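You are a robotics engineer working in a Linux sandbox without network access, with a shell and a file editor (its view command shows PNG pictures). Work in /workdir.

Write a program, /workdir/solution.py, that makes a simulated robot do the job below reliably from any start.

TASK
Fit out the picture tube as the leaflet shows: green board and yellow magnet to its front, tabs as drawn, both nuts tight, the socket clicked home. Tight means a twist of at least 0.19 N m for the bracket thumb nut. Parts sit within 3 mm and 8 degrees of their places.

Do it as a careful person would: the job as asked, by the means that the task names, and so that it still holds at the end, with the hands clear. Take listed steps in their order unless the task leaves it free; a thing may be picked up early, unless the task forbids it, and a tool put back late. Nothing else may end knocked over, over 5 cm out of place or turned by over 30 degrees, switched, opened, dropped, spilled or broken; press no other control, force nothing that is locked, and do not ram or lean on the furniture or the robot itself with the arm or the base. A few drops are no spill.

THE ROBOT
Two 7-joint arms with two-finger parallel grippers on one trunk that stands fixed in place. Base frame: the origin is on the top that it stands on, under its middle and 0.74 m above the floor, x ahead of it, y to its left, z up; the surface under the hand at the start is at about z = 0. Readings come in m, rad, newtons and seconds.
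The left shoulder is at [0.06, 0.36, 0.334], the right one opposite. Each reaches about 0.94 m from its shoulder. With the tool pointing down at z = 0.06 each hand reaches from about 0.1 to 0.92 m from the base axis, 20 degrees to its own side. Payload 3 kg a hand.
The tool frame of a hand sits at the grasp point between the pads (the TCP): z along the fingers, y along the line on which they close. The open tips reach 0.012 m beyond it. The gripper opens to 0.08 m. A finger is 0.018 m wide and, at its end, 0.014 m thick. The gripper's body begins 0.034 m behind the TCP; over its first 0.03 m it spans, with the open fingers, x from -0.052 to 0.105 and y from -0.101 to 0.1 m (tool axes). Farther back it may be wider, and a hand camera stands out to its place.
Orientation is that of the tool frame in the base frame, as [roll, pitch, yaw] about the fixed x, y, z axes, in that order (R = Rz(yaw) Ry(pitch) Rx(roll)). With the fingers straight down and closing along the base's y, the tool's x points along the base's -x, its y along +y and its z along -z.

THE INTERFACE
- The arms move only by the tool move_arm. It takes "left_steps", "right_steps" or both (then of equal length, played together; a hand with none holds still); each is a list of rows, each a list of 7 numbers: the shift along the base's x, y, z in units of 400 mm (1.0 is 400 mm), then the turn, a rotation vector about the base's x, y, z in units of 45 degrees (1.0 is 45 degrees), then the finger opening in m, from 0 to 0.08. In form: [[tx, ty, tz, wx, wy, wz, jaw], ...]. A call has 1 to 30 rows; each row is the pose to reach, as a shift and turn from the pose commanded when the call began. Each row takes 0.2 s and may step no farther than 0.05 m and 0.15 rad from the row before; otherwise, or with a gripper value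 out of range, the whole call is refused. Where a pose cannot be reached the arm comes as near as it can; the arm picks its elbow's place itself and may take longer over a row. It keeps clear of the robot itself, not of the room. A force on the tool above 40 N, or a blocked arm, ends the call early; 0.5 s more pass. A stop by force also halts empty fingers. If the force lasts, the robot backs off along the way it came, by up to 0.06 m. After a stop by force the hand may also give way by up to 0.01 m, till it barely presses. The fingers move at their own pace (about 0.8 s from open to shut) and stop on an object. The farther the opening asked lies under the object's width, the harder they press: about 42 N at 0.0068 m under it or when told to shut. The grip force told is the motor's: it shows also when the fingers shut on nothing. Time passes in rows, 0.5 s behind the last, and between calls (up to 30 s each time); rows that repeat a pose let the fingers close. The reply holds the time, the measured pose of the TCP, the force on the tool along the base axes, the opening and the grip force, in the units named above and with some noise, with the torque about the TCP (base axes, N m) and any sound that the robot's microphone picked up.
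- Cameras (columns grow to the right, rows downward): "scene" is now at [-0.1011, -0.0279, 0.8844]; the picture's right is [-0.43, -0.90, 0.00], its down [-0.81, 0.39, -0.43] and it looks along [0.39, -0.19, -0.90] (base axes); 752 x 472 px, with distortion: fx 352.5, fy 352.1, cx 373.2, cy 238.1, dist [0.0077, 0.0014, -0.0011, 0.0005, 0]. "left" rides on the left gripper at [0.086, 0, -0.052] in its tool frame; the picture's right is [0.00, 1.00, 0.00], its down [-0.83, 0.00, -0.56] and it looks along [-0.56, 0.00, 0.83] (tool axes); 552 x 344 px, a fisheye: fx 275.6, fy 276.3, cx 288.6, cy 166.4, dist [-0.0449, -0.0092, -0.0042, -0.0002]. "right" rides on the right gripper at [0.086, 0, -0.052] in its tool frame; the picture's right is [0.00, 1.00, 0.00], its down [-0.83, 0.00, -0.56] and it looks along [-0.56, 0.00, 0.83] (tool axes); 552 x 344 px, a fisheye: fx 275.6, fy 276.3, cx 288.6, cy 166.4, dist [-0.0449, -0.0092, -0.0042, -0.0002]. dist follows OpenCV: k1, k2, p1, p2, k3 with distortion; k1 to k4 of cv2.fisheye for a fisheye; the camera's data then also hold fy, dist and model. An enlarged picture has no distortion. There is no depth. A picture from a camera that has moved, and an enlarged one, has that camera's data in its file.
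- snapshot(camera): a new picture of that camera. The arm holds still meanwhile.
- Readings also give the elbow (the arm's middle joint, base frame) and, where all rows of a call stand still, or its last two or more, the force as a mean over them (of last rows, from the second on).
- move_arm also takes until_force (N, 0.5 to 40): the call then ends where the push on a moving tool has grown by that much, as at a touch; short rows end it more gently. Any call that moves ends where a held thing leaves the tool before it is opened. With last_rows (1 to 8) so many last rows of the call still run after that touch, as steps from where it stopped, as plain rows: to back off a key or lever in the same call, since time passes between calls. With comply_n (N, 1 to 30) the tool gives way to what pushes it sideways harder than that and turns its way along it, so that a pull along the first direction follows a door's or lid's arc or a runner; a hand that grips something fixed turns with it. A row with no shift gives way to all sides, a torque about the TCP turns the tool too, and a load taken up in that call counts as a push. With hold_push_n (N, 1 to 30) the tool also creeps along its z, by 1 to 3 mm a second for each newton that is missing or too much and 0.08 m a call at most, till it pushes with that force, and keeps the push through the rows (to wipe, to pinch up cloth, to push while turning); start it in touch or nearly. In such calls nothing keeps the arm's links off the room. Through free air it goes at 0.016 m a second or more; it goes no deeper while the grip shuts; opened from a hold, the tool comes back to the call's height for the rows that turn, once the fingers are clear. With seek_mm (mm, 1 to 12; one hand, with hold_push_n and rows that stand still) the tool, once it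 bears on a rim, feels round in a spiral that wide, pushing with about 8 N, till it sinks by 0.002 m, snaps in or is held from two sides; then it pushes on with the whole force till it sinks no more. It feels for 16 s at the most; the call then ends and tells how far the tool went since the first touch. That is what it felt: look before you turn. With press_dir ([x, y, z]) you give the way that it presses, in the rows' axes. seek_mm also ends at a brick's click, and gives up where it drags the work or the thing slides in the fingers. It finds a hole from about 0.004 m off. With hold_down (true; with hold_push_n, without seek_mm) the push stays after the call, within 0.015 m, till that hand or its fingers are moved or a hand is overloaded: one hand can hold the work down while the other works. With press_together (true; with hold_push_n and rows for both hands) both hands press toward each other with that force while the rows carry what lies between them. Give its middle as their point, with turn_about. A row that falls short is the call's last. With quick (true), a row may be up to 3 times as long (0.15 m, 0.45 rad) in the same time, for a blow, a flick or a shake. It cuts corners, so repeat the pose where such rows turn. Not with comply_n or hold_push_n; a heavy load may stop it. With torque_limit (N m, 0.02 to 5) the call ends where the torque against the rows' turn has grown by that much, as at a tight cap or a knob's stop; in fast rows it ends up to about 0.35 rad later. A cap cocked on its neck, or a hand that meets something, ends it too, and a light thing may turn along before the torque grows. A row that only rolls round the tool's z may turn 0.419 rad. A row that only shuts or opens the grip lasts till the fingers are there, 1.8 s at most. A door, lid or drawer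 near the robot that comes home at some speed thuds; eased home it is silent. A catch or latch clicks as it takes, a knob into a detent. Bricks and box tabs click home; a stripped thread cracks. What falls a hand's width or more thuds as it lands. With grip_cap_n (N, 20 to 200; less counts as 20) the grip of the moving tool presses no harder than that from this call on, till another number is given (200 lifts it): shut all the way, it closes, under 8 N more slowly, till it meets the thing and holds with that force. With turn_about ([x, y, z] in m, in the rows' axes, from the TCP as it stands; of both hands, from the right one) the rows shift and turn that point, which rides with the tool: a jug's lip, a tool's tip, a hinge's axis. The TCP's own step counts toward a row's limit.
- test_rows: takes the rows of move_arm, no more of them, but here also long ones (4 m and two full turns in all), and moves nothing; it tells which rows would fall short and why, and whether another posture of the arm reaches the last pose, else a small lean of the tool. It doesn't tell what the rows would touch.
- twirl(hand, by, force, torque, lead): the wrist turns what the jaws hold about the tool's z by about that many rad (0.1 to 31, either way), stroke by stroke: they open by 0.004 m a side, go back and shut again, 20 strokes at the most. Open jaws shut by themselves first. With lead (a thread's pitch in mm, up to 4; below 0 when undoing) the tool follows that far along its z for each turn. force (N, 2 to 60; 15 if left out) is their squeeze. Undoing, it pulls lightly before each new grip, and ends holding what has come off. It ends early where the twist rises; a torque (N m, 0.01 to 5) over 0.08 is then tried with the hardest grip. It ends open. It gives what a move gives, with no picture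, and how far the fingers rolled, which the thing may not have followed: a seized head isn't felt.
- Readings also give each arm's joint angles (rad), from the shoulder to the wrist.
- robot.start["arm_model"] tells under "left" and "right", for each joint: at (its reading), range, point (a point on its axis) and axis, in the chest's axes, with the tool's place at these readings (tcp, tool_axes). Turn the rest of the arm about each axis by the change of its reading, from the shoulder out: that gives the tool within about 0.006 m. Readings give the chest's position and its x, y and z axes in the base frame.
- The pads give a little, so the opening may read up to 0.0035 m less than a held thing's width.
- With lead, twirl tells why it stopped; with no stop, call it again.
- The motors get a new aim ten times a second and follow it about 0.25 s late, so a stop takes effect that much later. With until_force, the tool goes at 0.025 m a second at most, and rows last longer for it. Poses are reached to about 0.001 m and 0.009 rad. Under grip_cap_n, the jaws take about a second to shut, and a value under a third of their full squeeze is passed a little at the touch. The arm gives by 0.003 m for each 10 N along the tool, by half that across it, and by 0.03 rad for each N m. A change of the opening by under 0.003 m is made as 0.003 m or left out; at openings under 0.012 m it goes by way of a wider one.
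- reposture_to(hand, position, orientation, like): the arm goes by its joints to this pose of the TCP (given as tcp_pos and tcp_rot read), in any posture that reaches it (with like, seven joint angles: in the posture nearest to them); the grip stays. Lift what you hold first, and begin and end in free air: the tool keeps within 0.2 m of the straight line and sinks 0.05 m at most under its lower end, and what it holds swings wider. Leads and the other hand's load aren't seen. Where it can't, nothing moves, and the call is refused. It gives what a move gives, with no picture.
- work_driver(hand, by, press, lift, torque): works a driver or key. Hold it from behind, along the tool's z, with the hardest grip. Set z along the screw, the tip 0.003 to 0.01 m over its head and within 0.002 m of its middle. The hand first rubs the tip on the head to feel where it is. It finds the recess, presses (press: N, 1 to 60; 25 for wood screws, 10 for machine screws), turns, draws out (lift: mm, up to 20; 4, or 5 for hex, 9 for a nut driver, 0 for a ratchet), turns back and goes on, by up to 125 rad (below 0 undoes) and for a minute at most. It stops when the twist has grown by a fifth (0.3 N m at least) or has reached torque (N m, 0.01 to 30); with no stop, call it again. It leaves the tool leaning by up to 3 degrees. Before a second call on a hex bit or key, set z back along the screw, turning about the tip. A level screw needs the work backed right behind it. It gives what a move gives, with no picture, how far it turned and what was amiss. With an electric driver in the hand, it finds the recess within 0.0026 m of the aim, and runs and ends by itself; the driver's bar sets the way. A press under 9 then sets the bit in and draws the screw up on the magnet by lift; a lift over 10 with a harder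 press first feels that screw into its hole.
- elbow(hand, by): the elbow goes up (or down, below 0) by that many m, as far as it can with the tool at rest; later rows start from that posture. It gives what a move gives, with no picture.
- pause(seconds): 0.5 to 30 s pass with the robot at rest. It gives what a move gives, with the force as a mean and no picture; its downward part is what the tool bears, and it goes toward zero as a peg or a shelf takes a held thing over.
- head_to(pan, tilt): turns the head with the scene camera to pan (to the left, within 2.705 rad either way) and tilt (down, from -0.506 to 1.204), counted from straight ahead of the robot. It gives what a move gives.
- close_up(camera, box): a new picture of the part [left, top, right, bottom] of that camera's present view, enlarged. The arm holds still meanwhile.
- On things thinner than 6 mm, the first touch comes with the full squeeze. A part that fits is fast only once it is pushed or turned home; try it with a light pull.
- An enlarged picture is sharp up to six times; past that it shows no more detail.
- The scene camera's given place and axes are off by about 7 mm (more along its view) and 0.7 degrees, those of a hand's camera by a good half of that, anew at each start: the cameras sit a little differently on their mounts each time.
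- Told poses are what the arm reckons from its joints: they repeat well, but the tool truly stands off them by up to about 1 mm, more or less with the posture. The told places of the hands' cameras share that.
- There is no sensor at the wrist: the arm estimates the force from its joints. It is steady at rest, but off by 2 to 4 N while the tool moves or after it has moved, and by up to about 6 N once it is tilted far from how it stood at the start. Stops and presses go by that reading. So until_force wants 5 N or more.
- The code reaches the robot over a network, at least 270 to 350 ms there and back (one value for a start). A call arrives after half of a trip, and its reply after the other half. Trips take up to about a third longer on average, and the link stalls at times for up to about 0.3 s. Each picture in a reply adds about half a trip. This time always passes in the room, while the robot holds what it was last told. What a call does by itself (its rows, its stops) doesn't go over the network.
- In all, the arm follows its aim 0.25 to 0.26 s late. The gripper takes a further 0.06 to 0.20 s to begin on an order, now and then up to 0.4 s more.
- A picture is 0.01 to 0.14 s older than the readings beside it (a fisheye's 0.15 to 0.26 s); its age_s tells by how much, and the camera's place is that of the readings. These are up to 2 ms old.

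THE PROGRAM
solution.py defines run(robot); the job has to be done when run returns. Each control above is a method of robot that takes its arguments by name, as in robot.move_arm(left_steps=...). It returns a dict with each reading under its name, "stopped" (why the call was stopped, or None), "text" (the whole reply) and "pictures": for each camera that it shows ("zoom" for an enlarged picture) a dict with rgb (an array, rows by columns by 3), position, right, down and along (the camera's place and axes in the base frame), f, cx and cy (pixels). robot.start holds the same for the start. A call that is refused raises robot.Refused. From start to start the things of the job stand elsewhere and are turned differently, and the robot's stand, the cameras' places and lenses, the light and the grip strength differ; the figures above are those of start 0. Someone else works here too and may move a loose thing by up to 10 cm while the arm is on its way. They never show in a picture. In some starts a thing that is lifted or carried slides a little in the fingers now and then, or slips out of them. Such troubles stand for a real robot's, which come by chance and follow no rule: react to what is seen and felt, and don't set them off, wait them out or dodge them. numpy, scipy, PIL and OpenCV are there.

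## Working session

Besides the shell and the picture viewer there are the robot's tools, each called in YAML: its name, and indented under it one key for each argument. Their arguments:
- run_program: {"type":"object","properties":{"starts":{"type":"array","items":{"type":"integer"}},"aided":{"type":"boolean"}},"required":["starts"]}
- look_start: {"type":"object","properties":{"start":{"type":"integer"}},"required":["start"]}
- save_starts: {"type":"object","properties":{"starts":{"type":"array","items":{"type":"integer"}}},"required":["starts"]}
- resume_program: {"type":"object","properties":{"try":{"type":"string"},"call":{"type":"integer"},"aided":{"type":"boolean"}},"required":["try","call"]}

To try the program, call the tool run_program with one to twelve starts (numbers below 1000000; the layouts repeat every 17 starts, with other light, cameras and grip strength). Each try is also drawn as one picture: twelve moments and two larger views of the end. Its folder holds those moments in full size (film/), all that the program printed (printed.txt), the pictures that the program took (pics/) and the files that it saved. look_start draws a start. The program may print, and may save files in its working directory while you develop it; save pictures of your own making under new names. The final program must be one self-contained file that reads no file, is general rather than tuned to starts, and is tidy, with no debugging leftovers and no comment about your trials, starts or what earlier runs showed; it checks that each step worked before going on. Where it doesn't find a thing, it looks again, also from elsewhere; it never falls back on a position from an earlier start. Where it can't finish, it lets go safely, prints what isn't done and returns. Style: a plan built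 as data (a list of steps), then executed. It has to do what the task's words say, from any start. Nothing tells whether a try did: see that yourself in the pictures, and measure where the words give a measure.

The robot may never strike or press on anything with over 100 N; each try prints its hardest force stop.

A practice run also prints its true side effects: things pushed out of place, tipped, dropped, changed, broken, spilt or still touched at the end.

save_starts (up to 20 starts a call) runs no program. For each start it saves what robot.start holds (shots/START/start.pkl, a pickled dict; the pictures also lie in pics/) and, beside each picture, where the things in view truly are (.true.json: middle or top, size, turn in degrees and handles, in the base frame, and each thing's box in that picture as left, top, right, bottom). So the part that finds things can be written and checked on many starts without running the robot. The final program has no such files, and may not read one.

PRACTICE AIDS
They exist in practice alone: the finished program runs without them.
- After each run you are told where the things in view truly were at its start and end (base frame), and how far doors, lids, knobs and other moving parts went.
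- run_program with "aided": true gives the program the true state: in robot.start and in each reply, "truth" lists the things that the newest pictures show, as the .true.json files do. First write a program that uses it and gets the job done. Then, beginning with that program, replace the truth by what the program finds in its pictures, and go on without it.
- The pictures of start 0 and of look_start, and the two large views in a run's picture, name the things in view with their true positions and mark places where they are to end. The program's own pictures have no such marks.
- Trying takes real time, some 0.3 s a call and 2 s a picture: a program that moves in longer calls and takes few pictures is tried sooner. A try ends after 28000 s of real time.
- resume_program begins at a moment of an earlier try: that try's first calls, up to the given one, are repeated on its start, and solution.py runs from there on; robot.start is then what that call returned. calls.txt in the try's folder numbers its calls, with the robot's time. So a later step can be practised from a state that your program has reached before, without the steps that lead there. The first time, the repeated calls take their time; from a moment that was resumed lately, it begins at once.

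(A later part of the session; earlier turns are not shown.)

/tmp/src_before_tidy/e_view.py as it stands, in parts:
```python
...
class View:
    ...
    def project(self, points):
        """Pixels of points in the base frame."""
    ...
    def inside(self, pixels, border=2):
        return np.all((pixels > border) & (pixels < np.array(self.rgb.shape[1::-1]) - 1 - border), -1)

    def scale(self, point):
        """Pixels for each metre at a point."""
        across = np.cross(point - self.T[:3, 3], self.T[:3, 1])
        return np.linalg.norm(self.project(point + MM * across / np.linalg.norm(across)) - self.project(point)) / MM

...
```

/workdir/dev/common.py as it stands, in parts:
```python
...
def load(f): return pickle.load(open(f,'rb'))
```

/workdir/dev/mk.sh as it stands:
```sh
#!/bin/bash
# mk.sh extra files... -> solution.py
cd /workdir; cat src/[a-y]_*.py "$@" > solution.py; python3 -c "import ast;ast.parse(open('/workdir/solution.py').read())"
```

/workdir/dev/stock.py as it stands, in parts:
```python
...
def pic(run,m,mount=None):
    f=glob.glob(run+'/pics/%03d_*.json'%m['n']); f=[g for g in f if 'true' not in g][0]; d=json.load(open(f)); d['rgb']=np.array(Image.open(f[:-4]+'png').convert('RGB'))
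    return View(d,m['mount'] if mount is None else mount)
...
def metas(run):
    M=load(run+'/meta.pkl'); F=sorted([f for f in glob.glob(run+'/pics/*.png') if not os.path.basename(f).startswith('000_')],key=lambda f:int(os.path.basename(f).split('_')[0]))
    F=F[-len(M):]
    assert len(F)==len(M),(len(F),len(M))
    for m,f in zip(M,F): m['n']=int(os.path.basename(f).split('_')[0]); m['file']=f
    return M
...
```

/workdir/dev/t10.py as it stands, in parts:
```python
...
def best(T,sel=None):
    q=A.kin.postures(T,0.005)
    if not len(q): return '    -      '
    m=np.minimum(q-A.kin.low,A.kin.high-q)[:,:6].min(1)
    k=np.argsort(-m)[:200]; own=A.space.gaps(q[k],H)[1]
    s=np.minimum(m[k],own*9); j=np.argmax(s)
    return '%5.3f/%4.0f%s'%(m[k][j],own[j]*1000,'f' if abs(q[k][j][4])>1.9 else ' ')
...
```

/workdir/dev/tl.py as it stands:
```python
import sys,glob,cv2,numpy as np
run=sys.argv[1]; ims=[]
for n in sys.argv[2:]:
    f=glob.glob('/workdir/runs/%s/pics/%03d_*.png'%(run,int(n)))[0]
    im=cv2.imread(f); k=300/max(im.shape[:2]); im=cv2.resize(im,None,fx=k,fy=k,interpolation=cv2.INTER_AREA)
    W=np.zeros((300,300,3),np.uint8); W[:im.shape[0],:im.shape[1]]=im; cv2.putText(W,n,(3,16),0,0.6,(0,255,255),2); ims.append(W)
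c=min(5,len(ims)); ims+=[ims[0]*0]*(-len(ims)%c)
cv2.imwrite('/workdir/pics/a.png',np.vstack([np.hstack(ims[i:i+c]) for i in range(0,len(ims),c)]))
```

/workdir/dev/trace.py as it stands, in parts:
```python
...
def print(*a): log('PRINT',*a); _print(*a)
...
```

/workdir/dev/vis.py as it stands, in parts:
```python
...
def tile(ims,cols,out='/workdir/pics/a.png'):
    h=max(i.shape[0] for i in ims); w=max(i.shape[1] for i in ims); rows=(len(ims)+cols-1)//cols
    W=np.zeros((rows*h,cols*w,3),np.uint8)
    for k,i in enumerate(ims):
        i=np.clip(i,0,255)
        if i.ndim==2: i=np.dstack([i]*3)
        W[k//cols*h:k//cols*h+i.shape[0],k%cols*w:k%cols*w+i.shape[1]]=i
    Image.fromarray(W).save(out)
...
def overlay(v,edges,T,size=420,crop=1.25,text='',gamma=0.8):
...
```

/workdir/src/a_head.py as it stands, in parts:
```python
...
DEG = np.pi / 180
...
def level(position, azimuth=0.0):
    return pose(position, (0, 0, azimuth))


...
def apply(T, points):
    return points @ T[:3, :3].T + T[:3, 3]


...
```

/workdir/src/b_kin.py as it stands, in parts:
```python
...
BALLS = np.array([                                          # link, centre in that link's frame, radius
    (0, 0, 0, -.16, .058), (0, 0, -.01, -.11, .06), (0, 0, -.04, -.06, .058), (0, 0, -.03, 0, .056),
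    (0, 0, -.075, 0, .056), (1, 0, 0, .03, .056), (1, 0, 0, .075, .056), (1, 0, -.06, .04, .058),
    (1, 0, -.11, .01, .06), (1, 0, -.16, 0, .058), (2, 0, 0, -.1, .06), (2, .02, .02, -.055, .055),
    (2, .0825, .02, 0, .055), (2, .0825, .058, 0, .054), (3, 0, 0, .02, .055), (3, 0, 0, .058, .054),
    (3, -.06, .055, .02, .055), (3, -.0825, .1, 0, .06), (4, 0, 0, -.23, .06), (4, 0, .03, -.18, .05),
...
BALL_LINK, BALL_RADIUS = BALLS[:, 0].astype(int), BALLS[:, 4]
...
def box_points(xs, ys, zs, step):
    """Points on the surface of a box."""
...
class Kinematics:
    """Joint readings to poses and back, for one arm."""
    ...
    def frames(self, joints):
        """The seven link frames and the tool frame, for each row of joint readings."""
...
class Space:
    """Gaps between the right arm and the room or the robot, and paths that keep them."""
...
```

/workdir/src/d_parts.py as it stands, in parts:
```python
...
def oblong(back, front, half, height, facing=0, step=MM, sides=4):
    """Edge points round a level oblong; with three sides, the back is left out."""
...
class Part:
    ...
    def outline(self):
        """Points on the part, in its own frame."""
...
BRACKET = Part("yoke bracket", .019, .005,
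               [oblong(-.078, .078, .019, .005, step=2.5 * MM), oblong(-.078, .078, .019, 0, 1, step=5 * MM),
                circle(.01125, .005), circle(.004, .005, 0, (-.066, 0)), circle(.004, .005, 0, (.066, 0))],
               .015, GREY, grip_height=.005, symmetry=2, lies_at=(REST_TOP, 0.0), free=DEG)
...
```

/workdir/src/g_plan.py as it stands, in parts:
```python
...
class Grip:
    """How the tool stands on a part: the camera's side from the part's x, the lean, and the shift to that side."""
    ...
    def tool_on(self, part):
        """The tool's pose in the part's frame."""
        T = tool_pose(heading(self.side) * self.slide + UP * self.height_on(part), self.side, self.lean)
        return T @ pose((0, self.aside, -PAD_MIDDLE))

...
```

View /workdir/pics/a.png

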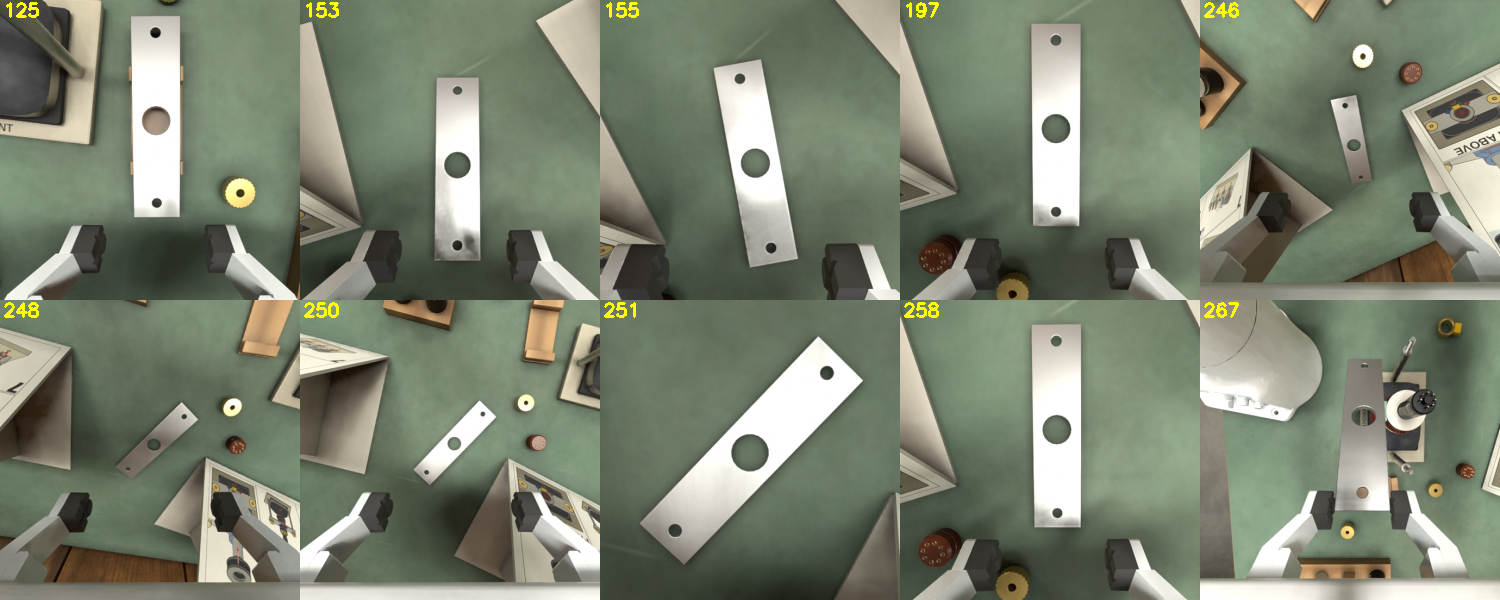

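```bash
cd /workdir; for r in runs/062_* runs/063_* runs/064_*; do [ -f $r/printed.txt ] && echo "$r: $(grep -v 'fitted out' $r/printed.txt | cut -c1-90 | tr '\n' '|')"; done | cut -c1-330; ls runs/075_start2008/pics | grep png | sed -n 20,36p | tr '\n' ' '
```

```text
runs/062_start35: 
runs/062_start36: fit the deflection yoke: the hand met something beside the deflection yoke|fit the deflection yoke: the hand met something beside the deflection yoke|fit the deflection yoke: the hand met something beside the deflection yoke|fit the deflection yoke: the hand met something beside the deflection yoke|fit the defl
runs/062_start37: 
runs/062_start38: find the parts: not seen: yoke bracket|find the parts: not seen: deflection yoke, focus magnet, ion trap|fit the deflection yoke: the deflection yoke isn't where it was|fit the deflection yoke: the deflection yoke wasn't seen|fit the deflection yoke: the deflection yoke wasn't seen|fit the yoke bracket: the yok
runs/062_start39: fit the left bracket thumb nut: the bracket thumb nut isn't in the hand|
runs/062_start40: fit the red centring ring: stopped (right hand): the held thing left the tool; the command|fit the red centring ring: the red centring ring isn't where it was|fit the red centring ring: the red centring ring wasn't seen|fit the red centring ring: the red centring ring wasn't seen|fit the red centring ring: the 
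runs/062_start41: fit the yoke bracket: the yoke bracket doesn't sit in the hand as it should|fit the yoke bracket: the yoke bracket isn't where it was|fit the blue centring ring: the blue centring ring isn't in the hand|
runs/062_start42: olution.py", line 1896, in attempt|    return _attempt(job,name,*a)|  File "solution.py", line 1784, in attempt|    action(job, *arguments)|    ~~~~~~^^^^^^^^^^^^^^^^^|  File "solution.py", line 1850, in g|    r=f(s,*a,**k)|  File "solution.py", line 1632, in fit|    goal = self.fetch(seat)|  File "solution.py"
runs/062_start43: fit the rubber cushion ring: the rubber cushion ring isn't in the hand|
runs/062_start47: fit the rubber cushion ring: the rubber cushion ring isn't in the hand|fit the rubber cushion ring: the rubber cushion ring isn't in the hand|fit the left bracket thumb nut: the hand met something beside the bracket thumb nut|fit the left bracket thumb nut: the hand met something beside the bracket thumb nut|fi
runs/062_start48: 
runs/062_start50: 
runs/064_start1001: fit the blue centring ring: the blue centring ring isn't in the hand|fit the ion trap: the ion trap lies otherwise than it seemed|
runs/064_start1003: fit the yoke bracket: the tube's pins weren't seen|fit the yoke bracket: the yoke bracket lies otherwise than it seemed|fit the red centring ring: the hand met something beside the red centring ring|
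runs/064_start1009: 
runs/064_start1013: 
runs/064_start1014: fit the deflection yoke: the deflection yoke isn't where it was|
runs/064_start1015: 
runs/064_start1016: fit the rubber cushion ring: the arm can't get there|
runs/064_start1017: 
runs/064_start36: fit the rubber cushion ring: stopped (right hand): the held thing left the tool; the comma|fit the deflection yoke: stopped (right hand): the held thing left the tool; the commanded|tighten the right bracket thumb nut: the nut isn't on its stud|fit the ion trap: the ion trap isn't in the hand|
runs/064_start38: fit the deflection yoke: the deflection yoke isn't where it was|
runs/064_start42: fit the deflection yoke: the deflection yoke isn't where it was|fit the right bracket thumb nut: the hand met something beside the bracket thumb nut|
runs/064_start47: fit the rubber cushion ring: the rubber cushion ring isn't in the hand|fit the focus magnet: the focus magnet isn't in the hand|
036_right.png 041_right.png 045_zoom.png 047_zoom.png 051_zoom.png 057_zoom.png 060_zoom.png 065_zoom.png 072_zoom.png 089_zoom.png 101_zoom.png 102_zoom.png 103_zoom.png 114_right.png 115_zoom.png 117_right.png 118_zoom.png 
```

```bash
cd /workdir; cat > solution.py <<'EOF'
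def run(robot):
    print(robot.start["text"])
    for t in robot.start.get("truth") or []:
        if "bracket" in t["name"] or "tube" in t["name"]: print(t["name"], t["centre"], t["yaw"], t["tilt"])
    for c in ("scene", "right", "left"):
        robot.snapshot(camera=c)
EOF
python3 dev/tl.py 075_start2008 57 72 89 101 102 103
```

```text
(no output)
```

resume_program:
  try: "075_start2004"
  call: 114
  aided: true

```text
start 2004: the program ran to its end; ended at 234 s after 3 calls; force stops 0; side effects: pt bracket is still touched; picture: runs/076_start2004/film.png
truly, at the start (base frame, m): rubber cushion ring middle [0.294, -0.23, 0.004], turned 54.0 degrees; deflection yoke middle [0.266, -0.306, 0.016], turned -91.0 degrees; yoke bracket middle [0.224, -0.584, 0.017], turned 7.0 degrees; red centring ring middle [0.306, -0.137, 0.004], turned -54.0 degrees; blue centring ring middle [0.366, -0.227, 0.004], turned 73.0 degrees; focus magnet middle [0.166, -0.137, 0.007], turned -115.0 degrees; ion trap middle [0.353, -0.296, 0.005], turned 81.0 degrees; bracket thumb nut middle [0.336, -0.581, 0.007], turned -172.0 degrees; bracket thumb nut middle [0.174, -0.661, 0.007], turned -92.0 degrees; neck socket middle [0.391, -0.546, 0.009], turned -86.0 degrees; picture tube leaflet middle [0.568, -0.399, 0.133], turned -103.0 degrees; picture tube middle [0.257, -0.45, 0.086], turned -90.0 degrees; turret leaflet middle [0.564, 0.18, 0.133], turned -90.0 degrees; bracket rest middle [0.224, -0.584, 0.007], turned -83.0 degrees; tall glass tube middle [0.229, -0.748, 0.053], turned -90.0 degrees; detent star middle [0.32, -0.04, 0.006], turned -90.0 degrees
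truly, at the end (base frame, m): deflection yoke middle [0.256, -0.45, 0.092], turned -90.0 degrees; yoke bracket middle [0.181, -0.483, 0.205], turned 106.0 degrees; red centring ring middle [0.306, -0.137, 0.004], turned -54.0 degrees; blue centring ring middle [0.366, -0.227, 0.004], turned 73.0 degrees; focus magnet middle [0.166, -0.137, 0.007], turned -115.0 degrees; ion trap middle [0.353, -0.296, 0.005], turned 81.0 degrees; bracket thumb nut middle [0.336, -0.581, 0.007], turned -172.0 degrees; neck socket middle [0.391, -0.546, 0.009], turned -86.0 degrees; picture tube middle [0.257, -0.45, 0.086], turned -90.0 degrees; tall glass tube middle [0.229, -0.748, 0.053], turned -90.0 degrees; yellow coil can middle [0.177, -0.748, 0.037], turned -90.0 degrees; tube shield middle [0.125, -0.748, 0.043], turned -90.0 degrees; miniature tube middle [0.073, -0.748, 0.035], turned -90.0 degrees; red metal tube middle [0.177, -0.798, 0.036], turned -90.0 degrees; left tube block middle [0.125, -0.773, 0.008], turned -90.0 degrees; miniature tube middle [0.125, -0.798, 0.035], turned -90.0 degrees
time_s: 232.8
left_tcp_pos: [0.3996, 0.38, 0.3996]
left_tcp_rot: [-3.14, 0.002, -3.141]
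left_contact_force: [-0.1, 2.1, -0.2]
left_ft_torque: [-0.38, -0.02, 0.07]
left_width: 0.0799
left_gripper_force: 0.0
left_joint angles: [0.29, -0.73, -0.281, 2.534, -0.19, 1.321, 0.126]
left_elbow: [-0.079, 0.4252, 0.6219]
right_tcp_pos: [0.1971, -0.5362, 0.2025]
right_tcp_rot: [-3.023, -0.636, 1.821]
right_contact_force: [-1.1, -0.6, 1.2]
right_ft_torque: [-0.03, -0.27, -0.02]
right_width: 0.0377
right_gripper_force: 22.8
right_joint angles: [0.873, 1.246, -1.813, 2.71, 0.791, 1.864, -0.581]
right_elbow: [0.3102, -0.187, 0.454]
the right upper arm leant on something, up to 35 N
chest position: [-0.0001, 0.0, 0.334]
chest axes: [[1.0, 0.0, 0.0], [0.0, 1.0, 0.0], [0.0, 0.0, 1.0]]
head pan, tilt: [-0.607, 1.077]
hardest press of base, trunk or arm so far: 34 N
stops so far: 1
stopped (right hand): the arm was blocked; the commanded pose is now the measured one
yoke bracket [0.18, -0.483, 0.205] 107.0 15
bracket thumb nut [0.336, -0.581, 0.007] -172.0 0
bracket thumb nut [0.174, -0.661, 0.007] -92.0 0
picture tube [0.257, -0.45, 0.086] -90.0 0
bracket rest [0.224, -0.584, 0.007] -83.0 0
tall glass tube [0.229, -0.748, 0.053] -90.0 0
tube shield [0.125, -0.748, 0.043] -90.0 0
miniature tube [0.073, -0.748, 0.035] -90.0 0
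```

View /workdir/pics/a.png

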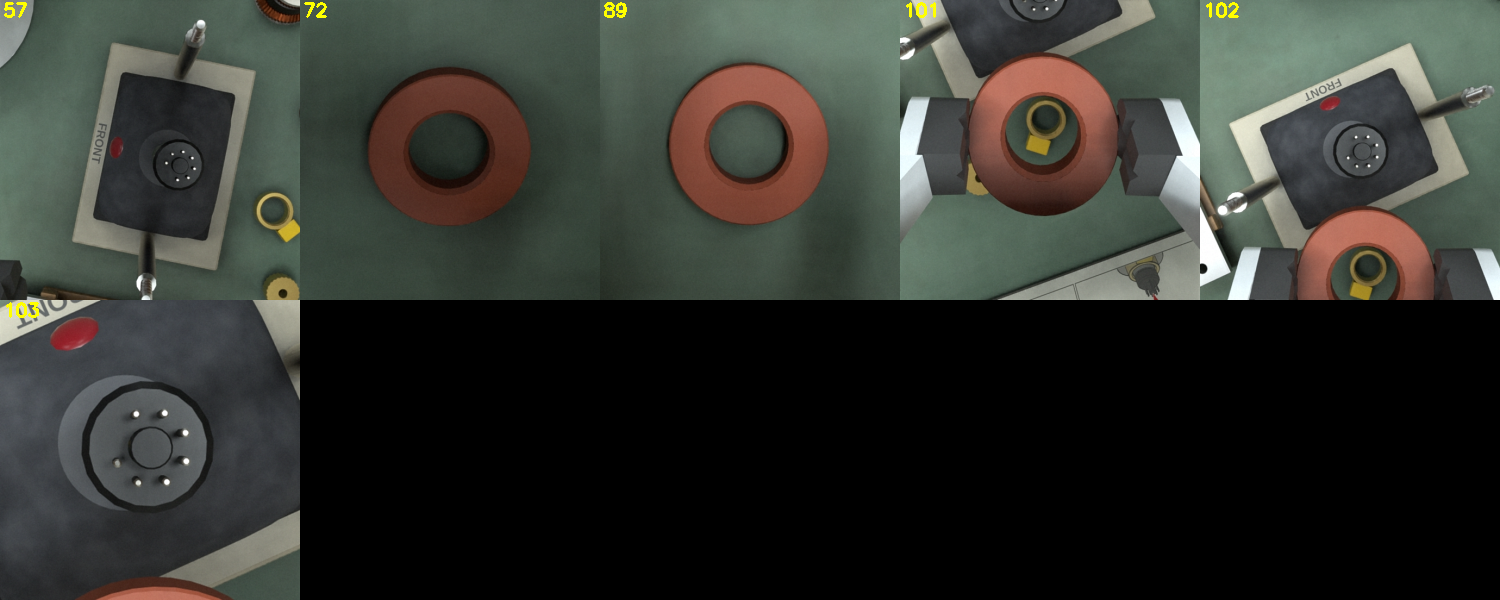

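```bash
cd /workdir; dev/mk.sh; cat dev/stock.py | head -56; cat > /tmp/c1.py <<'EOF'
exec(open('/workdir/dev/stock.py').read())
S=pickle.load(open('/workdir/shots/0/start.pkl','rb'))
kin=Kinematics(S,'right'); sp=Space(kin)
q=np.array([0.873, 1.246, -1.813, 2.71, 0.791, 1.864, -0.581])
F=kin.frames(q); balls=(F[:, BALL_LINK, :3, :3] @ BALLS[:, 1:4, None])[..., 0] + F[:, BALL_LINK][..., :3, 3]
T=F[0,7]; print(T)
for lean in (20,30,40):
    tool=Grip(0,lean*DEG,-.066,.014).tool_on(BRACKET); P=apply(T@np.linalg.inv(tool),BRACKET.outline())
    d=np.linalg.norm(P[:,None]-balls[0],axis=-1)-BALL_RADIUS; i,j=np.unravel_index(d.argmin(),d.shape); print(lean,P.mean(0),d.min(),P[i],BALLS[j])
EOF
python3 /tmp/c1.py
```

```text
exec(open('/workdir/dev/vis.py').read())
def rundir(n,pat='03[12]'): return glob.glob('/workdir/runs/%s_start%d'%(pat,n))[0]
def stocked(n):
    run=rundir(n); J=Job(Fake(n%17)); S=load(sorted(glob.glob(run+'/stock*.pkl'))[-1]); J.tube=S['tube']; J.eye.mount=S['mount']
    J.things=[Thing(PARTS[k],T) for k,T in S['things']]; J.rests=[Block(c,a,REST_HALF,REST_TOP) for c,a in S['rests']]
    R=J.relief=Relief.__new__(Relief); R.heights=S['heights']; R.field=None; R.filled=R.heights>0; J.clutter=R
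    xs,ys,R.zs=(np.arange(a,b,R.STEP) for a,b in zip(R.LOW,R.HIGH)); R.floor=np.stack(np.meshgrid(xs,ys,[0],indexing='ij'),-1)[:,:,0]
    R.centre,R.radius,R.top=(R.LOW+R.HIGH)[:2]/2,1,R.CEILING+.02
    J.truth=S['truth']; J.run=run
    return J
def pic(run,m,mount=None):
    f=glob.glob(run+'/pics/%03d_*.json'%m['n']); f=[g for g in f if 'true' not in g][0]; d=json.load(open(f)); d['rgb']=np.array(Image.open(f[:-4]+'png').convert('RGB'))
    return View(d,m['mount'] if mount is None else mount)
def mapim(J,k=4):
    R=J.relief; im=cv2.applyColorMap(np.uint8(np.clip(R.heights/0.29*255,0,255)),cv2.COLORMAP_TURBO)[...,::-1]*(R.heights[...,None]>0)
    J.furnish()
    for o in J.arm.space.room[2:]+J.arm.space.body[:3]+J.arm.space.body[4:]: im[o.distance(R.floor-UP)<0]=200
    return cv2.resize(im[::-1,::-1][:,40:-20].copy(),None,fx=k,fy=k,interpolation=cv2.INTER_NEAREST)
def why(J,tools,jaw):
    S=J.arm.space; hand=hand_points(jaw); full=S.room; out=[]; S.furnish([WALL]); base=S.hand_gaps(np.array(tools),hand)[0].min()
    for o in full:
        S.furnish([WALL,o]); g=S.hand_gaps(np.array(tools),hand)[0].min()
        if g<0.008 and g<base-1e-6: out.append('%s@%s %.1f'%(type(o).__name__,np.round(o.centre,2),g*1000))
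    S.furnish(full); own=S.hand_gaps(np.array(tools),hand)[1].min()
    arm=[]
    for T in tools:
        q=J.arm.kin.postures(T)
        if not len(q): arm.append('unreach'); continue
        r,o=S.arm_gaps(q); m=J.arm.kin.margin(q); sc=np.min([(r-.006)*7,(o-SELF_GAP)*11,m],0); k=sc.argmax(); arm.append('r%.0f o%.0f m%.2f'%(r[k]*1000,o[k]*1000,m[k]))
    return 'own %.0f | %s | %s'%(own*1000,'; '.join(out),'; '.join(arm))
def soft(J,tools,jaw):
    S=J.arm.space; r,o,_=S.hand_gaps(np.array(tools),hand_points(jaw)); sc=min((r.min()-.0015)*25,(o.min()-SELF_GAP)*11)
    if sc<-.25: return sc
    for T in tools:
        q=J.arm.kin.postures(T)
        if not len(q): return -1
        r,o=S.arm_gaps(q); sc=min(sc,np.min([(r-.006)*7,(o-SELF_GAP)*11,J.arm.kin.margin(q)],0).max())
    return sc
def upto(n,name,near):
    J=stocked(n); th=min([t for t in J.things if name in t.part.name],key=lambda t:np.linalg.norm(t.T[:2,3]-near))
    k=[s.part for s in SEATS].index(th.part)+(th.part is NUT); J.fitted=SEATS[:k]; J.things=[t for t in J.things if t.part not in [s.part for s in J.fitted]]; J.furnish(without=th)
    return J,th
def metas(run):
    M=load(run+'/meta.pkl'); F=sorted([f for f in glob.glob(run+'/pics/*.png') if not os.path.basename(f).startswith('000_')],key=lambda f:int(os.path.basename(f).split('_')[0]))
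    F=F[-len(M):]
    assert len(F)==len(M),(len(F),len(M))
    for m,f in zip(M,F): m['n']=int(os.path.basename(f).split('_')[0]); m['file']=f
    return M
def staged(run,k):
    """the job as it stood at step k of a traced run"""
    run='/workdir/runs/'+run; J=Job(Fake(int(run.split('start')[1])%17)); S=load(run+'/state_%d.pkl'%k); J.tube=S['tube']; J.eye.mount=S['mount']; J.bench=S['bench']; J.fitted=SEATS[:S['fitted']]
    J.things=[Thing(PARTS[k],T) for k,T in S['things']]; J.rests=[Block(c,a,REST_HALF,REST_TOP) for c,a in S['rests']]
    R=J.relief=Relief.__new__(Relief); R.heights=S['heights'].astype(float); R.field=None; R.filled=R.heights>0; J.clutter=R
    xs,ys,R.zs=(np.arange(a,b,R.STEP) for a,b in zip(R.LOW,R.HIGH)); R.floor=np.stack(np.meshgrid(xs,ys,[0],indexing='ij'),-1)[:,:,0]
    R.centre,R.radius,R.top=(R.LOW+R.HIGH)[:2]/2,1,R.CEILING+.02; J.truth=S['truth']; J.run=run; J.furnish()
    return J
[[-0.199  0.945 -0.26   0.197]
 [ 0.779  0.313  0.543 -0.536]
 [ 0.594 -0.095 -0.799  0.202]
 [ 0.     0.     0.     1.   ]]
20 [ 0.178 -0.473  0.216] 0.0035816085674934897 [ 0.139 -0.408  0.243] [ 0.     0.    -0.04  -0.06   0.058]
30 [ 0.176 -0.472  0.205] 0.015489549340438842 [ 0.135 -0.404  0.218] [ 0.     0.    -0.04  -0.06   0.058]
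40 [ 0.175 -0.472  0.194] 0.021009957878584534 [ 0.132 -0.404  0.193] [ 0.    0.   -0.01 -0.11  0.06]
```

View /workdir/runs/076_start2004/film.png

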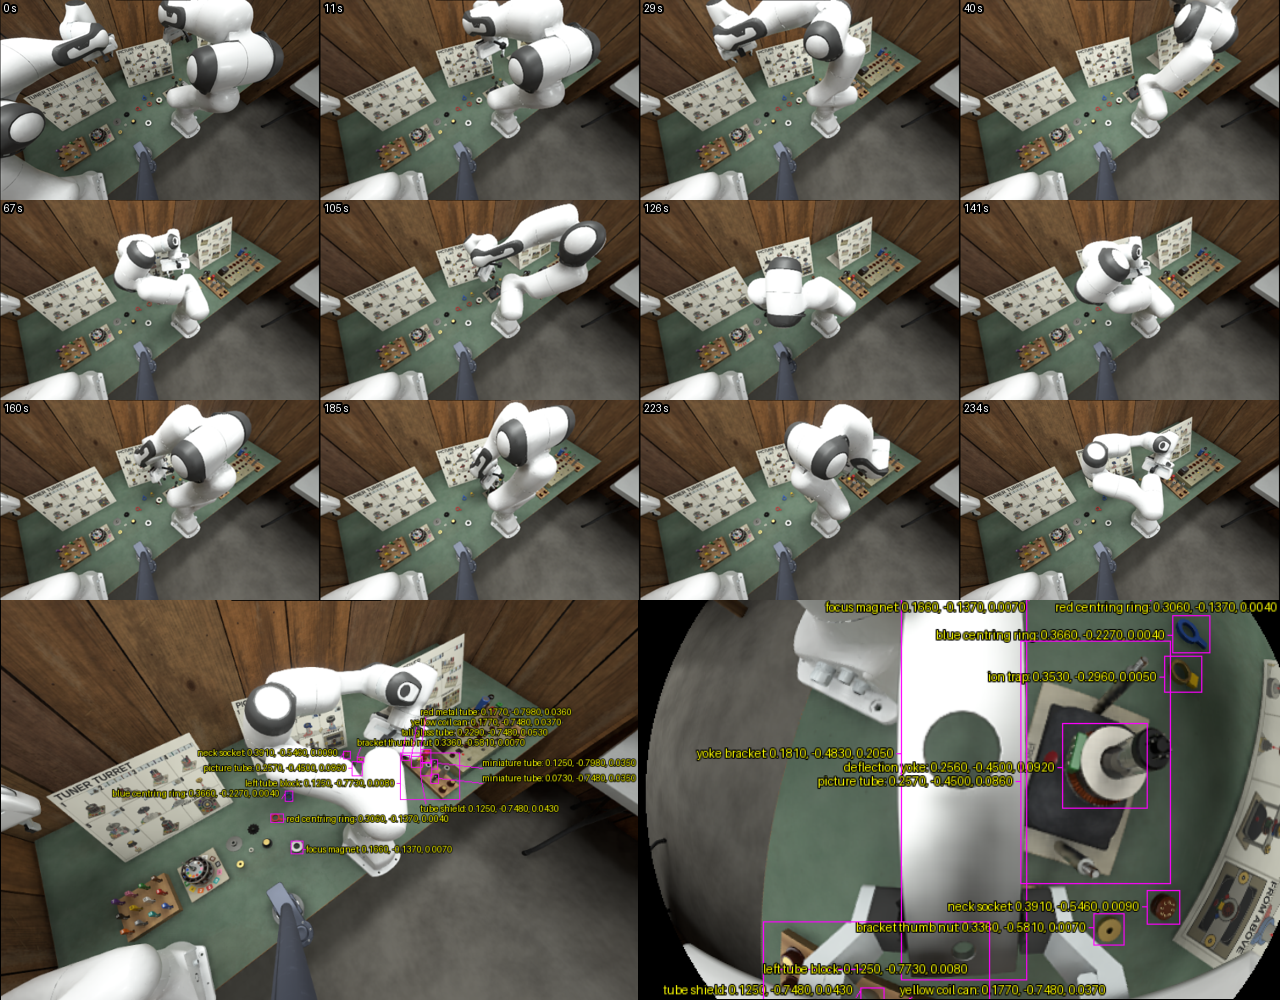

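```bash
cd /workdir; cat > solution.py <<'EOF'
def run(robot):
    print("\n".join(l for l in robot.start["text"].split("\n") if not l.startswith(("left", "chest", "head"))))
    r = robot.snapshot(camera="right")
    for t in r.get("truth") or []:
        if "cushion" in t["name"]: print(t["name"], t["centre"], t["yaw"], t["tilt"])
EOF
grep -h -B3 "left the tool" runs/06[0-4]_*/log.txt runs/05*/log.txt 2>/dev/null | grep "#" | cut -c1-120 | tail -40
```

```text
   #330 move_a t=758 (1.8) p=[0.3594, -0.2227, 0.0154] w=0.0505 g=0 F=[-0.1, 1.3, 0.4] Tz=-0.03 
   #331 move_a t=760 (2.2) p=[0.3594, -0.2228, 0.0154] w=0.0322 g=26 F=[-0.1, 1.2, 0.5] Tz=-0.03 
   #332 move_a t=761 (2.2) p=[0.3589, -0.2225, 0.0756] w=0.0000 g=21 F=[0.6, 1.6, -1.0] Tz=-0.2 stopped in row 2 (right 
   #49 move_a t=120 (3.9) p=[0.4053, -0.3347, 0.0356] w=0.0581 g=0 F=[-0.6, -0.1, 0.7] Tz=0.19 
   #50 move_a t=123 (2.4) p=[0.4052, -0.3338, 0.0168] w=0.0581 g=0 F=[0.2, 0.1, 0.4] Tz=0.24 
   #51 move_a t=124 (2.4) p=[0.4052, -0.3339, 0.0167] w=0.0385 g=6 F=[0.0, 0.1, 0.5] Tz=0.15 stopped in row 4 (right han
   #59 move_a t=135 (2.6) p=[0.2589, -0.4005, 0.2006] w=0.0389 g=5 F=[-0.8, -1.6, -0.5] Tz=-0.24 
   #60 move_a t=137 (3.5) p=[0.26, -0.4012, 0.1872] w=0.0389 g=5 F=[0.3, -1.7, 1.3] Tz=0.03 
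   #61 move_a t=139 (4.2) p=[0.2594, -0.401, 0.179] w=0.0403 g=11 F=[0.8, -3.2, 0.6] Tz=-0.14 stopped in row 5 (right ha
   #62 move_a t=140 (3.4) p=[0.2587, -0.4008, 0.1968] w=0.0400 g=40 F=[0.6, -1.8, -0.2] Tz=-0.36 stopped in row 1 (right
   #46 move_a t=115 (3.5) p=[0.3767, -0.3903, 0.0351] w=0.0579 g=0 F=[-0.9, -1.5, -0.3] Tz=0.14 
   #47 move_a t=117 (2.7) p=[0.3763, -0.3908, 0.0157] w=0.0579 g=0 F=[-1.1, -0.7, -1.1] Tz=0.24 
   #48 move_a t=118 (2.3) p=[0.3762, -0.3907, 0.016] w=0.0390 g=0 F=[-1.0, -1.0, -1.1] Tz=0.24 stopped in row 4 (right h
   #67 move_a t=160 (2.9) p=[0.4585, -0.179, 0.0162] w=0.0403 g=3 F=[1.8, 0.4, 3.2] Tz=-0.05 
   #68 move_a t=161 (3.9) p=[0.4589, -0.1795, 0.0754] w=0.0403 g=3 F=[1.9, -1.0, 3.3] Tz=-0.12 
   #69 repost t=163 (3.3) p=[0.4578, -0.1982, 0.1215] w=0.0400 g=2 F=[0.2, 1.2, 4.9] Tz=-0.06 q=[-0.25, 0.34, 0.83, 2.37
   #70 repost t=164 (3.7) p=[0.4595, -0.1791, 0.075] w=0.0400 g=1 F=[0.4, -1.1, 1.8] Tz=0.04 q=[-0.23, 0.5, 0.81, 2.34, 
   #135 repost t=313 (3.1) p=[0.4182, -0.2492, 0.1122] w=0.0458 g=42 F=[-0.3, -1.8, 0.3] Tz=0.06 q=[-1.58, 0.03, 1.88, 2
   #136 repost t=316 (3.0) p=[0.4027, -0.2294, 0.0953] w=0.0000 g=17 F=[-0.5, 0.1, 1.8] Tz=-0.02 q=[-1.5, -0.26, 1.81, 2
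   #137 repost t=317 (1.8) p=[0.4188, -0.2493, 0.1126] w=0.0000 g=31 F=[1.7, 1.5, 2.4] Tz=-0.13 q=[-1.48, 0.04, 1.78, 2.
   #541 move_a t=1236 (2.4) p=[0.3181, -0.2393, 0.0379] w=0.0445 g=0 F=[1.8, -0.5, 4.5] Tz=0.1 
   #542 move_a t=1239 (2.0) p=[0.3186, -0.2378, 0.0158] w=0.0445 g=0 F=[1.6, -0.4, 1.4] Tz=0.02 
   #543 move_a t=1240 (2.0) p=[0.3185, -0.2377, 0.0159] w=0.0275 g=42 F=[1.5, -0.3, 1.8] Tz=0.0 
   #544 move_a t=1242 (1.7) p=[0.3189, -0.238, 0.0758] w=0.0000 g=33 F=[-1.4, 0.6, 2.8] Tz=-0.02 stopped in row 2 (right
   #198 repost t=404 (3.1) p=[0.4118, -0.4729, 0.0832] w=0.0250 g=44 F=[0.3, -1.4, 1.0] Tz=-0.11 q=[-1.43, 0.25, 1.18, 2
   #199 repost t=406 (4.3) p=[0.4011, -0.4804, 0.0753] w=0.0250 g=44 F=[-1.6, -0.4, 1.3] Tz=-0.07 q=[-1.1, 0.14, 0.71, 2
   #200 move_a t=407 (1.9) p=[0.4012, -0.4801, 0.0447] w=0.0250 g=44 F=[-1.0, -1.1, 0.3] Tz=-0.05 
   #201 move_a t=410 (3.6) p=[0.399, -0.4817, 0.0271] w=0.0000 g=34 F=[-0.9, -0.9, 1.8] Tz=-0.13 stopped in row 8 (right
   #460 move_a t=974 (1.9) p=[0.321, -0.2392, 0.0415] w=0.0608 g=0 F=[-1.5, -4.8, -3.6] Tz=-0.29 
   #461 move_a t=977 (1.8) p=[0.321, -0.2395, 0.0157] w=0.0608 g=0 F=[-0.2, -4.3, -2.4] Tz=-0.25 
   #462 move_a t=979 (2.0) p=[0.3209, -0.2394, 0.0158] w=0.0428 g=35 F=[-0.2, -3.9, -2.2] Tz=-0.26 
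   #463 move_a t=980 (1.9) p=[0.3211, -0.2391, 0.0764] w=0.0304 g=0 F=[-0.8, -4.5, -3.1] Tz=-0.55 stopped in row 3 (righ
   #5 move_a t=130 (1.7) p=[0.0979, -0.0197, 0.0157] w=0.0400 g=2 F=[0.3, -0.3, 2.0] Tz=-0.16 
   #6 move_a t=131 (1.8) p=[0.0979, -0.0197, 0.0157] w=0.0400 g=2 F=[0.4, -0.3, 2.0] Tz=-0.16 
   #7 move_a t=132 (1.5) p=[0.0979, -0.0198, 0.0156] w=0.0460 g=0 F=[0.4, -0.3, 1.6] Tz=-0.17 
   #8 move_a t=134 (1.6) p=[0.0979, -0.0198, 0.0156] w=0.0368 g=2 F=[0.4, -0.3, 1.6] Tz=-0.17 stopped in row 2 (right ha
   #13 move_a t=142 (1.9) p=[0.098, -0.0198, 0.0155] w=0.0395 g=0 F=[0.3, -0.3, 1.6] Tz=-0.17 
   #14 move_a t=143 (2.4) p=[0.098, -0.0198, 0.0156] w=0.0400 g=2 F=[0.4, -0.3, 2.2] Tz=-0.17 
   #15 move_a t=144 (1.4) p=[0.098, -0.0198, 0.0155] w=0.0580 g=0 F=[0.3, -0.3, 1.6] Tz=-0.16 
   #16 move_a t=146 (1.1) p=[0.098, -0.0198, 0.0156] w=0.0360 g=15 F=[0.3, -0.4, 1.3] Tz=-0.17 stopped in row 2 (right h
```

resume_program:
  try: "075_start2008"
  call: 87
  aided: true

```text
start 2008: the program ran to its end; ended at 183 s after 1 calls; force stops 0; side effects: none; picture: runs/077_start2008/film.png
truly, at the start (base frame, m): rubber cushion ring middle [0.378, -0.391, 0.004], turned -2.0 degrees; deflection yoke middle [0.328, -0.3, 0.016], turned -166.0 degrees; yoke bracket middle [0.229, -0.592, 0.017], turned 1.0 degrees; red centring ring middle [0.274, -0.22, 0.004], turned 91.0 degrees; blue centring ring middle [0.333, -0.135, 0.004], turned 161.0 degrees; focus magnet middle [0.178, -0.274, 0.007], turned -73.0 degrees; ion trap middle [0.354, -0.478, 0.005], turned 49.0 degrees; bracket thumb nut middle [0.136, -0.655, 0.007], turned -100.0 degrees; bracket thumb nut middle [0.367, -0.535, 0.007], turned -90.0 degrees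; neck socket middle [0.398, -0.674, 0.009], turned -108.0 degrees; picture tube leaflet middle [0.559, -0.512, 0.133], turned -94.0 degrees; turret leaflet middle [0.564, 0.18, 0.133], turned -90.0 degrees; picture tube middle [0.257, -0.45, 0.086], turned -90.0 degrees; detent star middle [0.32, -0.04, 0.006], turned -90.0 degrees; retaining plate middle [0.31, 0.045, 0.007], turned -90.0 degrees; bracket rest middle [0.229, -0.592, 0.007], turned -89.0 degrees
truly, at the end (base frame, m): rubber cushion ring middle [0.257, -0.449, 0.072], turned -120.0 degrees; deflection yoke middle [0.328, -0.3, 0.016], turned -166.0 degrees; yoke bracket middle [0.229, -0.592, 0.017], turned 1.0 degrees; red centring ring middle [0.274, -0.22, 0.004], turned 91.0 degrees; blue centring ring middle [0.333, -0.135, 0.004], turned 161.0 degrees; focus magnet middle [0.178, -0.274, 0.007], turned -73.0 degrees; ion trap middle [0.354, -0.478, 0.005], turned 49.0 degrees; bracket thumb nut middle [0.136, -0.655, 0.007], turned -100.0 degrees; bracket thumb nut middle [0.367, -0.535, 0.007], turned -90.0 degrees; neck socket middle [0.398, -0.674, 0.009], turned -108.0 degrees; picture tube middle [0.257, -0.45, 0.086], turned -90.0 degrees; bracket rest middle [0.229, -0.592, 0.007], turned -89.0 degrees; picture tube leaflet middle [0.559, -0.512, 0.133], turned -94.0 degrees; tall glass tube middle [0.229, -0.748, 0.053], turned -90.0 degrees; yellow coil can middle [0.177, -0.748, 0.037], turned -90.0 degrees; tube shield middle [0.125, -0.748, 0.043], turned -90.0 degrees
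time_s: 182.2
right_tcp_pos: [0.2576, -0.4515, 0.177]
right_tcp_rot: [3.116, -0.693, 2.721]
right_contact_force: [-0.6, 0.6, -0.9]
right_ft_torque: [-0.03, 0.02, 0.12]
right_width: 0.0398
right_gripper_force: 37.1
right_joint angles: [1.468, 0.88, -1.798, 2.752, 0.623, 1.562, -0.66]
right_elbow: [0.164, -0.138, 0.55]
right joints allow a turn about the tool's z of: [3.142, -3.491]
stopped in row 6 (right hand): the force on the tool changed by as much as was asked; the commanded pose now lies on the row's line, as far along as the tool got
rubber cushion ring [0.257, -0.449, 0.072] -120.0 0
```

```bash
cd /workdir; dev/mk.sh; python3 - <<'EOF'
import glob,re,collections
C=collections.Counter(); 
for f in sorted(glob.glob('/workdir/runs/0[4-7]*/log.txt')):
    L=open(f).read().split('\n')
    idx=[i for i,l in enumerate(L) if l.startswith('thread ')]
    for i in idx:
        name=' '.join(L[i].split()[1:4]).split('(')[0]
        j=i+1; blk=[]
        while j<len(L) and not L[j].startswith(('thread','release','click_home','PRINT','back_off')): blk.append(L[j]); j+=1
        nxt=L[j].split()[0] if j<len(L) else 'end'
        C[name,nxt]+=1
        if nxt in('PRINT','thread'):
            print(f.split('/')[-2],name,nxt,L[j][:90] if nxt=='PRINT' else '')
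            if 'rubber' in name:
                for b in blk:
                    if '#' in b and 'close' not in b or '->' in b: print('     ',b[:150])
print(sorted(C.items()))
EOF
```

```text
042_start2 red centring ring thread 
042_start5 red centring ring thread 
042_start5 focus magnet  thread 
048_start13 yoke bracket  PRINT PRINT fit the yoke bracket: the yoke bracket doesn't sit in the hand as it should
048_start15 bracket thumb nut1 thread 
048_start25 bracket thumb nut1 thread 
048_start25 bracket thumb nut1 thread 
062_start37 neck socket  thread 
062_start41 yoke bracket  PRINT PRINT fit the yoke bracket: the yoke bracket doesn't sit in the hand as it should
062_start47 deflection yoke  thread 
064_start1003 rubber cushion ring thread 
        -> held (289.1 -417.2 177.5) az 153.4 tilt 4.0 truth ([0.288, -0.416, 0.185], -11.0, 0)
        -> tube (256.5 -400.1 0.0) az -180.0 tilt 0.0 truth ([0.257, -0.4, 0.086], -90.0)
         #59 move_a t=135 (2.6) p=[0.2589, -0.4005, 0.2006] w=0.0389 g=5 F=[-0.8, -1.6, -0.5] Tz=-0.24 
         #60 move_a t=137 (3.5) p=[0.26, -0.4012, 0.1872] w=0.0389 g=5 F=[0.3, -1.7, 1.3] Tz=0.03 
         #61 move_a t=139 (4.2) p=[0.2594, -0.401, 0.179] w=0.0403 g=11 F=[0.8, -3.2, 0.6] Tz=-0.14 stopped in row 5 (right hand): the force on the tool cha
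         #62 move_a t=140 (3.4) p=[0.2587, -0.4008, 0.1968] w=0.0400 g=40 F=[0.6, -1.8, -0.2] Tz=-0.36 stopped in row 1 (right hand): the held thing left th
         #63 move_a t=141 (2.5) p=[0.2916, -0.4174, 0.1987] w=0.0400 g=40 F=[-1.1, -1.7, 0.5] Tz=-0.29 
064_start1003 rubber cushion ring thread 
        -> held (288.7 -416.7 181.4) az 153.5 tilt 0.2 truth ([0.289, -0.416, 0.187], -11.0, 3)
        -> tube (256.5 -400.4 0.0) az -180.0 tilt 0.0 truth ([0.257, -0.4, 0.086], -90.0)
         #67 move_a t=145 (2.3) p=[0.2602, -0.4015, 0.1996] w=0.0400 g=40 F=[-0.6, -1.9, 0.5] Tz=-0.22 
         #68 move_a t=147 (3.4) p=[0.2588, -0.4008, 0.1854] w=0.0400 g=41 F=[-0.4, -1.5, 0.5] Tz=0.23 
         #69 move_a t=148 (5.8) p=[0.2597, -0.4014, 0.1789] w=0.0400 g=40 F=[0.1, -3.1, 0.9] Tz=-0.14 stopped in row 4 (right hand): the force on the tool c
         #70 move_a t=149 (2.0) p=[0.2594, -0.4012, 0.1991] w=0.0400 g=40 F=[2.2, -1.0, 0.0] Tz=-0.05 
         #71 move_a t=151 (2.4) p=[0.2927, -0.4182, 0.1972] w=0.0400 g=40 F=[-0.3, -1.9, -0.6] Tz=-0.23 
064_start1003 yoke bracket  PRINT PRINT fit the yoke bracket: the tube's pins weren't seen
064_start1017 neck socket  thread 
[(('blue centring ring', 'release'), 33), (('bracket thumb nut-1', 'release'), 40), (('bracket thumb nut1', 'release'), 45), (('bracket thumb nut1', 'thread'), 3), (('deflection yoke ', 'release'), 46), (('deflection yoke ', 'thread'), 1), (('focus magnet ', 'release'), 33), (('focus magnet ', 'thread'), 1), (('ion trap ', 'release'), 33), (('neck socket ', 'click_home'), 33), (('neck socket ', 'thread'), 2), (('red centring ring', 'release'), 33), (('red centring ring', 'thread'), 2), (('rubber cushion ring', 'release'), 48), (('rubber cushion ring', 'thread'), 2), (('yoke bracket ', 'PRINT'), 3), (('yoke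 bracket ', 'release'), 46)]
```

```bash
cd /workdir; python3 - <<'EOF'
exec(open('/workdir/dev/stock.py').read())
ims=[]
for run in ('064_start1013','064_start1015','064_start1017'):
    run='/workdir/runs/'+run; M=metas(run); best=[]
    for m in M:
        if m['fitted']>=3:
            t=[t for t in m['truth'].values() if t['name']=='bracket rest']
            if not t: continue
            t=t[0]; v=pic(run,m); T=level((*t['centre'][:2],0),np.radians(t['yaw']+90)); P=apply(T,box_points((-.05,.05),(-.025,.025),(0,.014),1))
            if v.inside(v.project(P)).all() and ((P-v.T[:3,3])@v.T[:3,2]>0).all(): best.append((v.scale(T[:3,3]),m['n'],v,T,t))
    best.sort(key=lambda b:-b[0])
    for s,n,v,T,t in best[:2]:
        print(run,n,s,t.get('size'))
        ims.append(overlay(v,np.vstack([oblong(-.045,.045,.022,z,step=.004) for z in (0,.014)]),T,size=480))
tile(ims,3)
EOF
```

```text
/workdir/runs/064_start1013 315 3304.896243855506 [0.044, 0.09, 0.014]
/workdir/runs/064_start1015 283 3244.9037138697167 [0.044, 0.09, 0.014]
/workdir/runs/064_start1015 127 1587.2991802962167 [0.044, 0.09, 0.014]
/workdir/runs/064_start1017 278 3069.3314328414567 [0.044, 0.09, 0.014]
/workdir/runs/064_start1017 126 1588.3975220457141 [0.044, 0.09, 0.014]
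```

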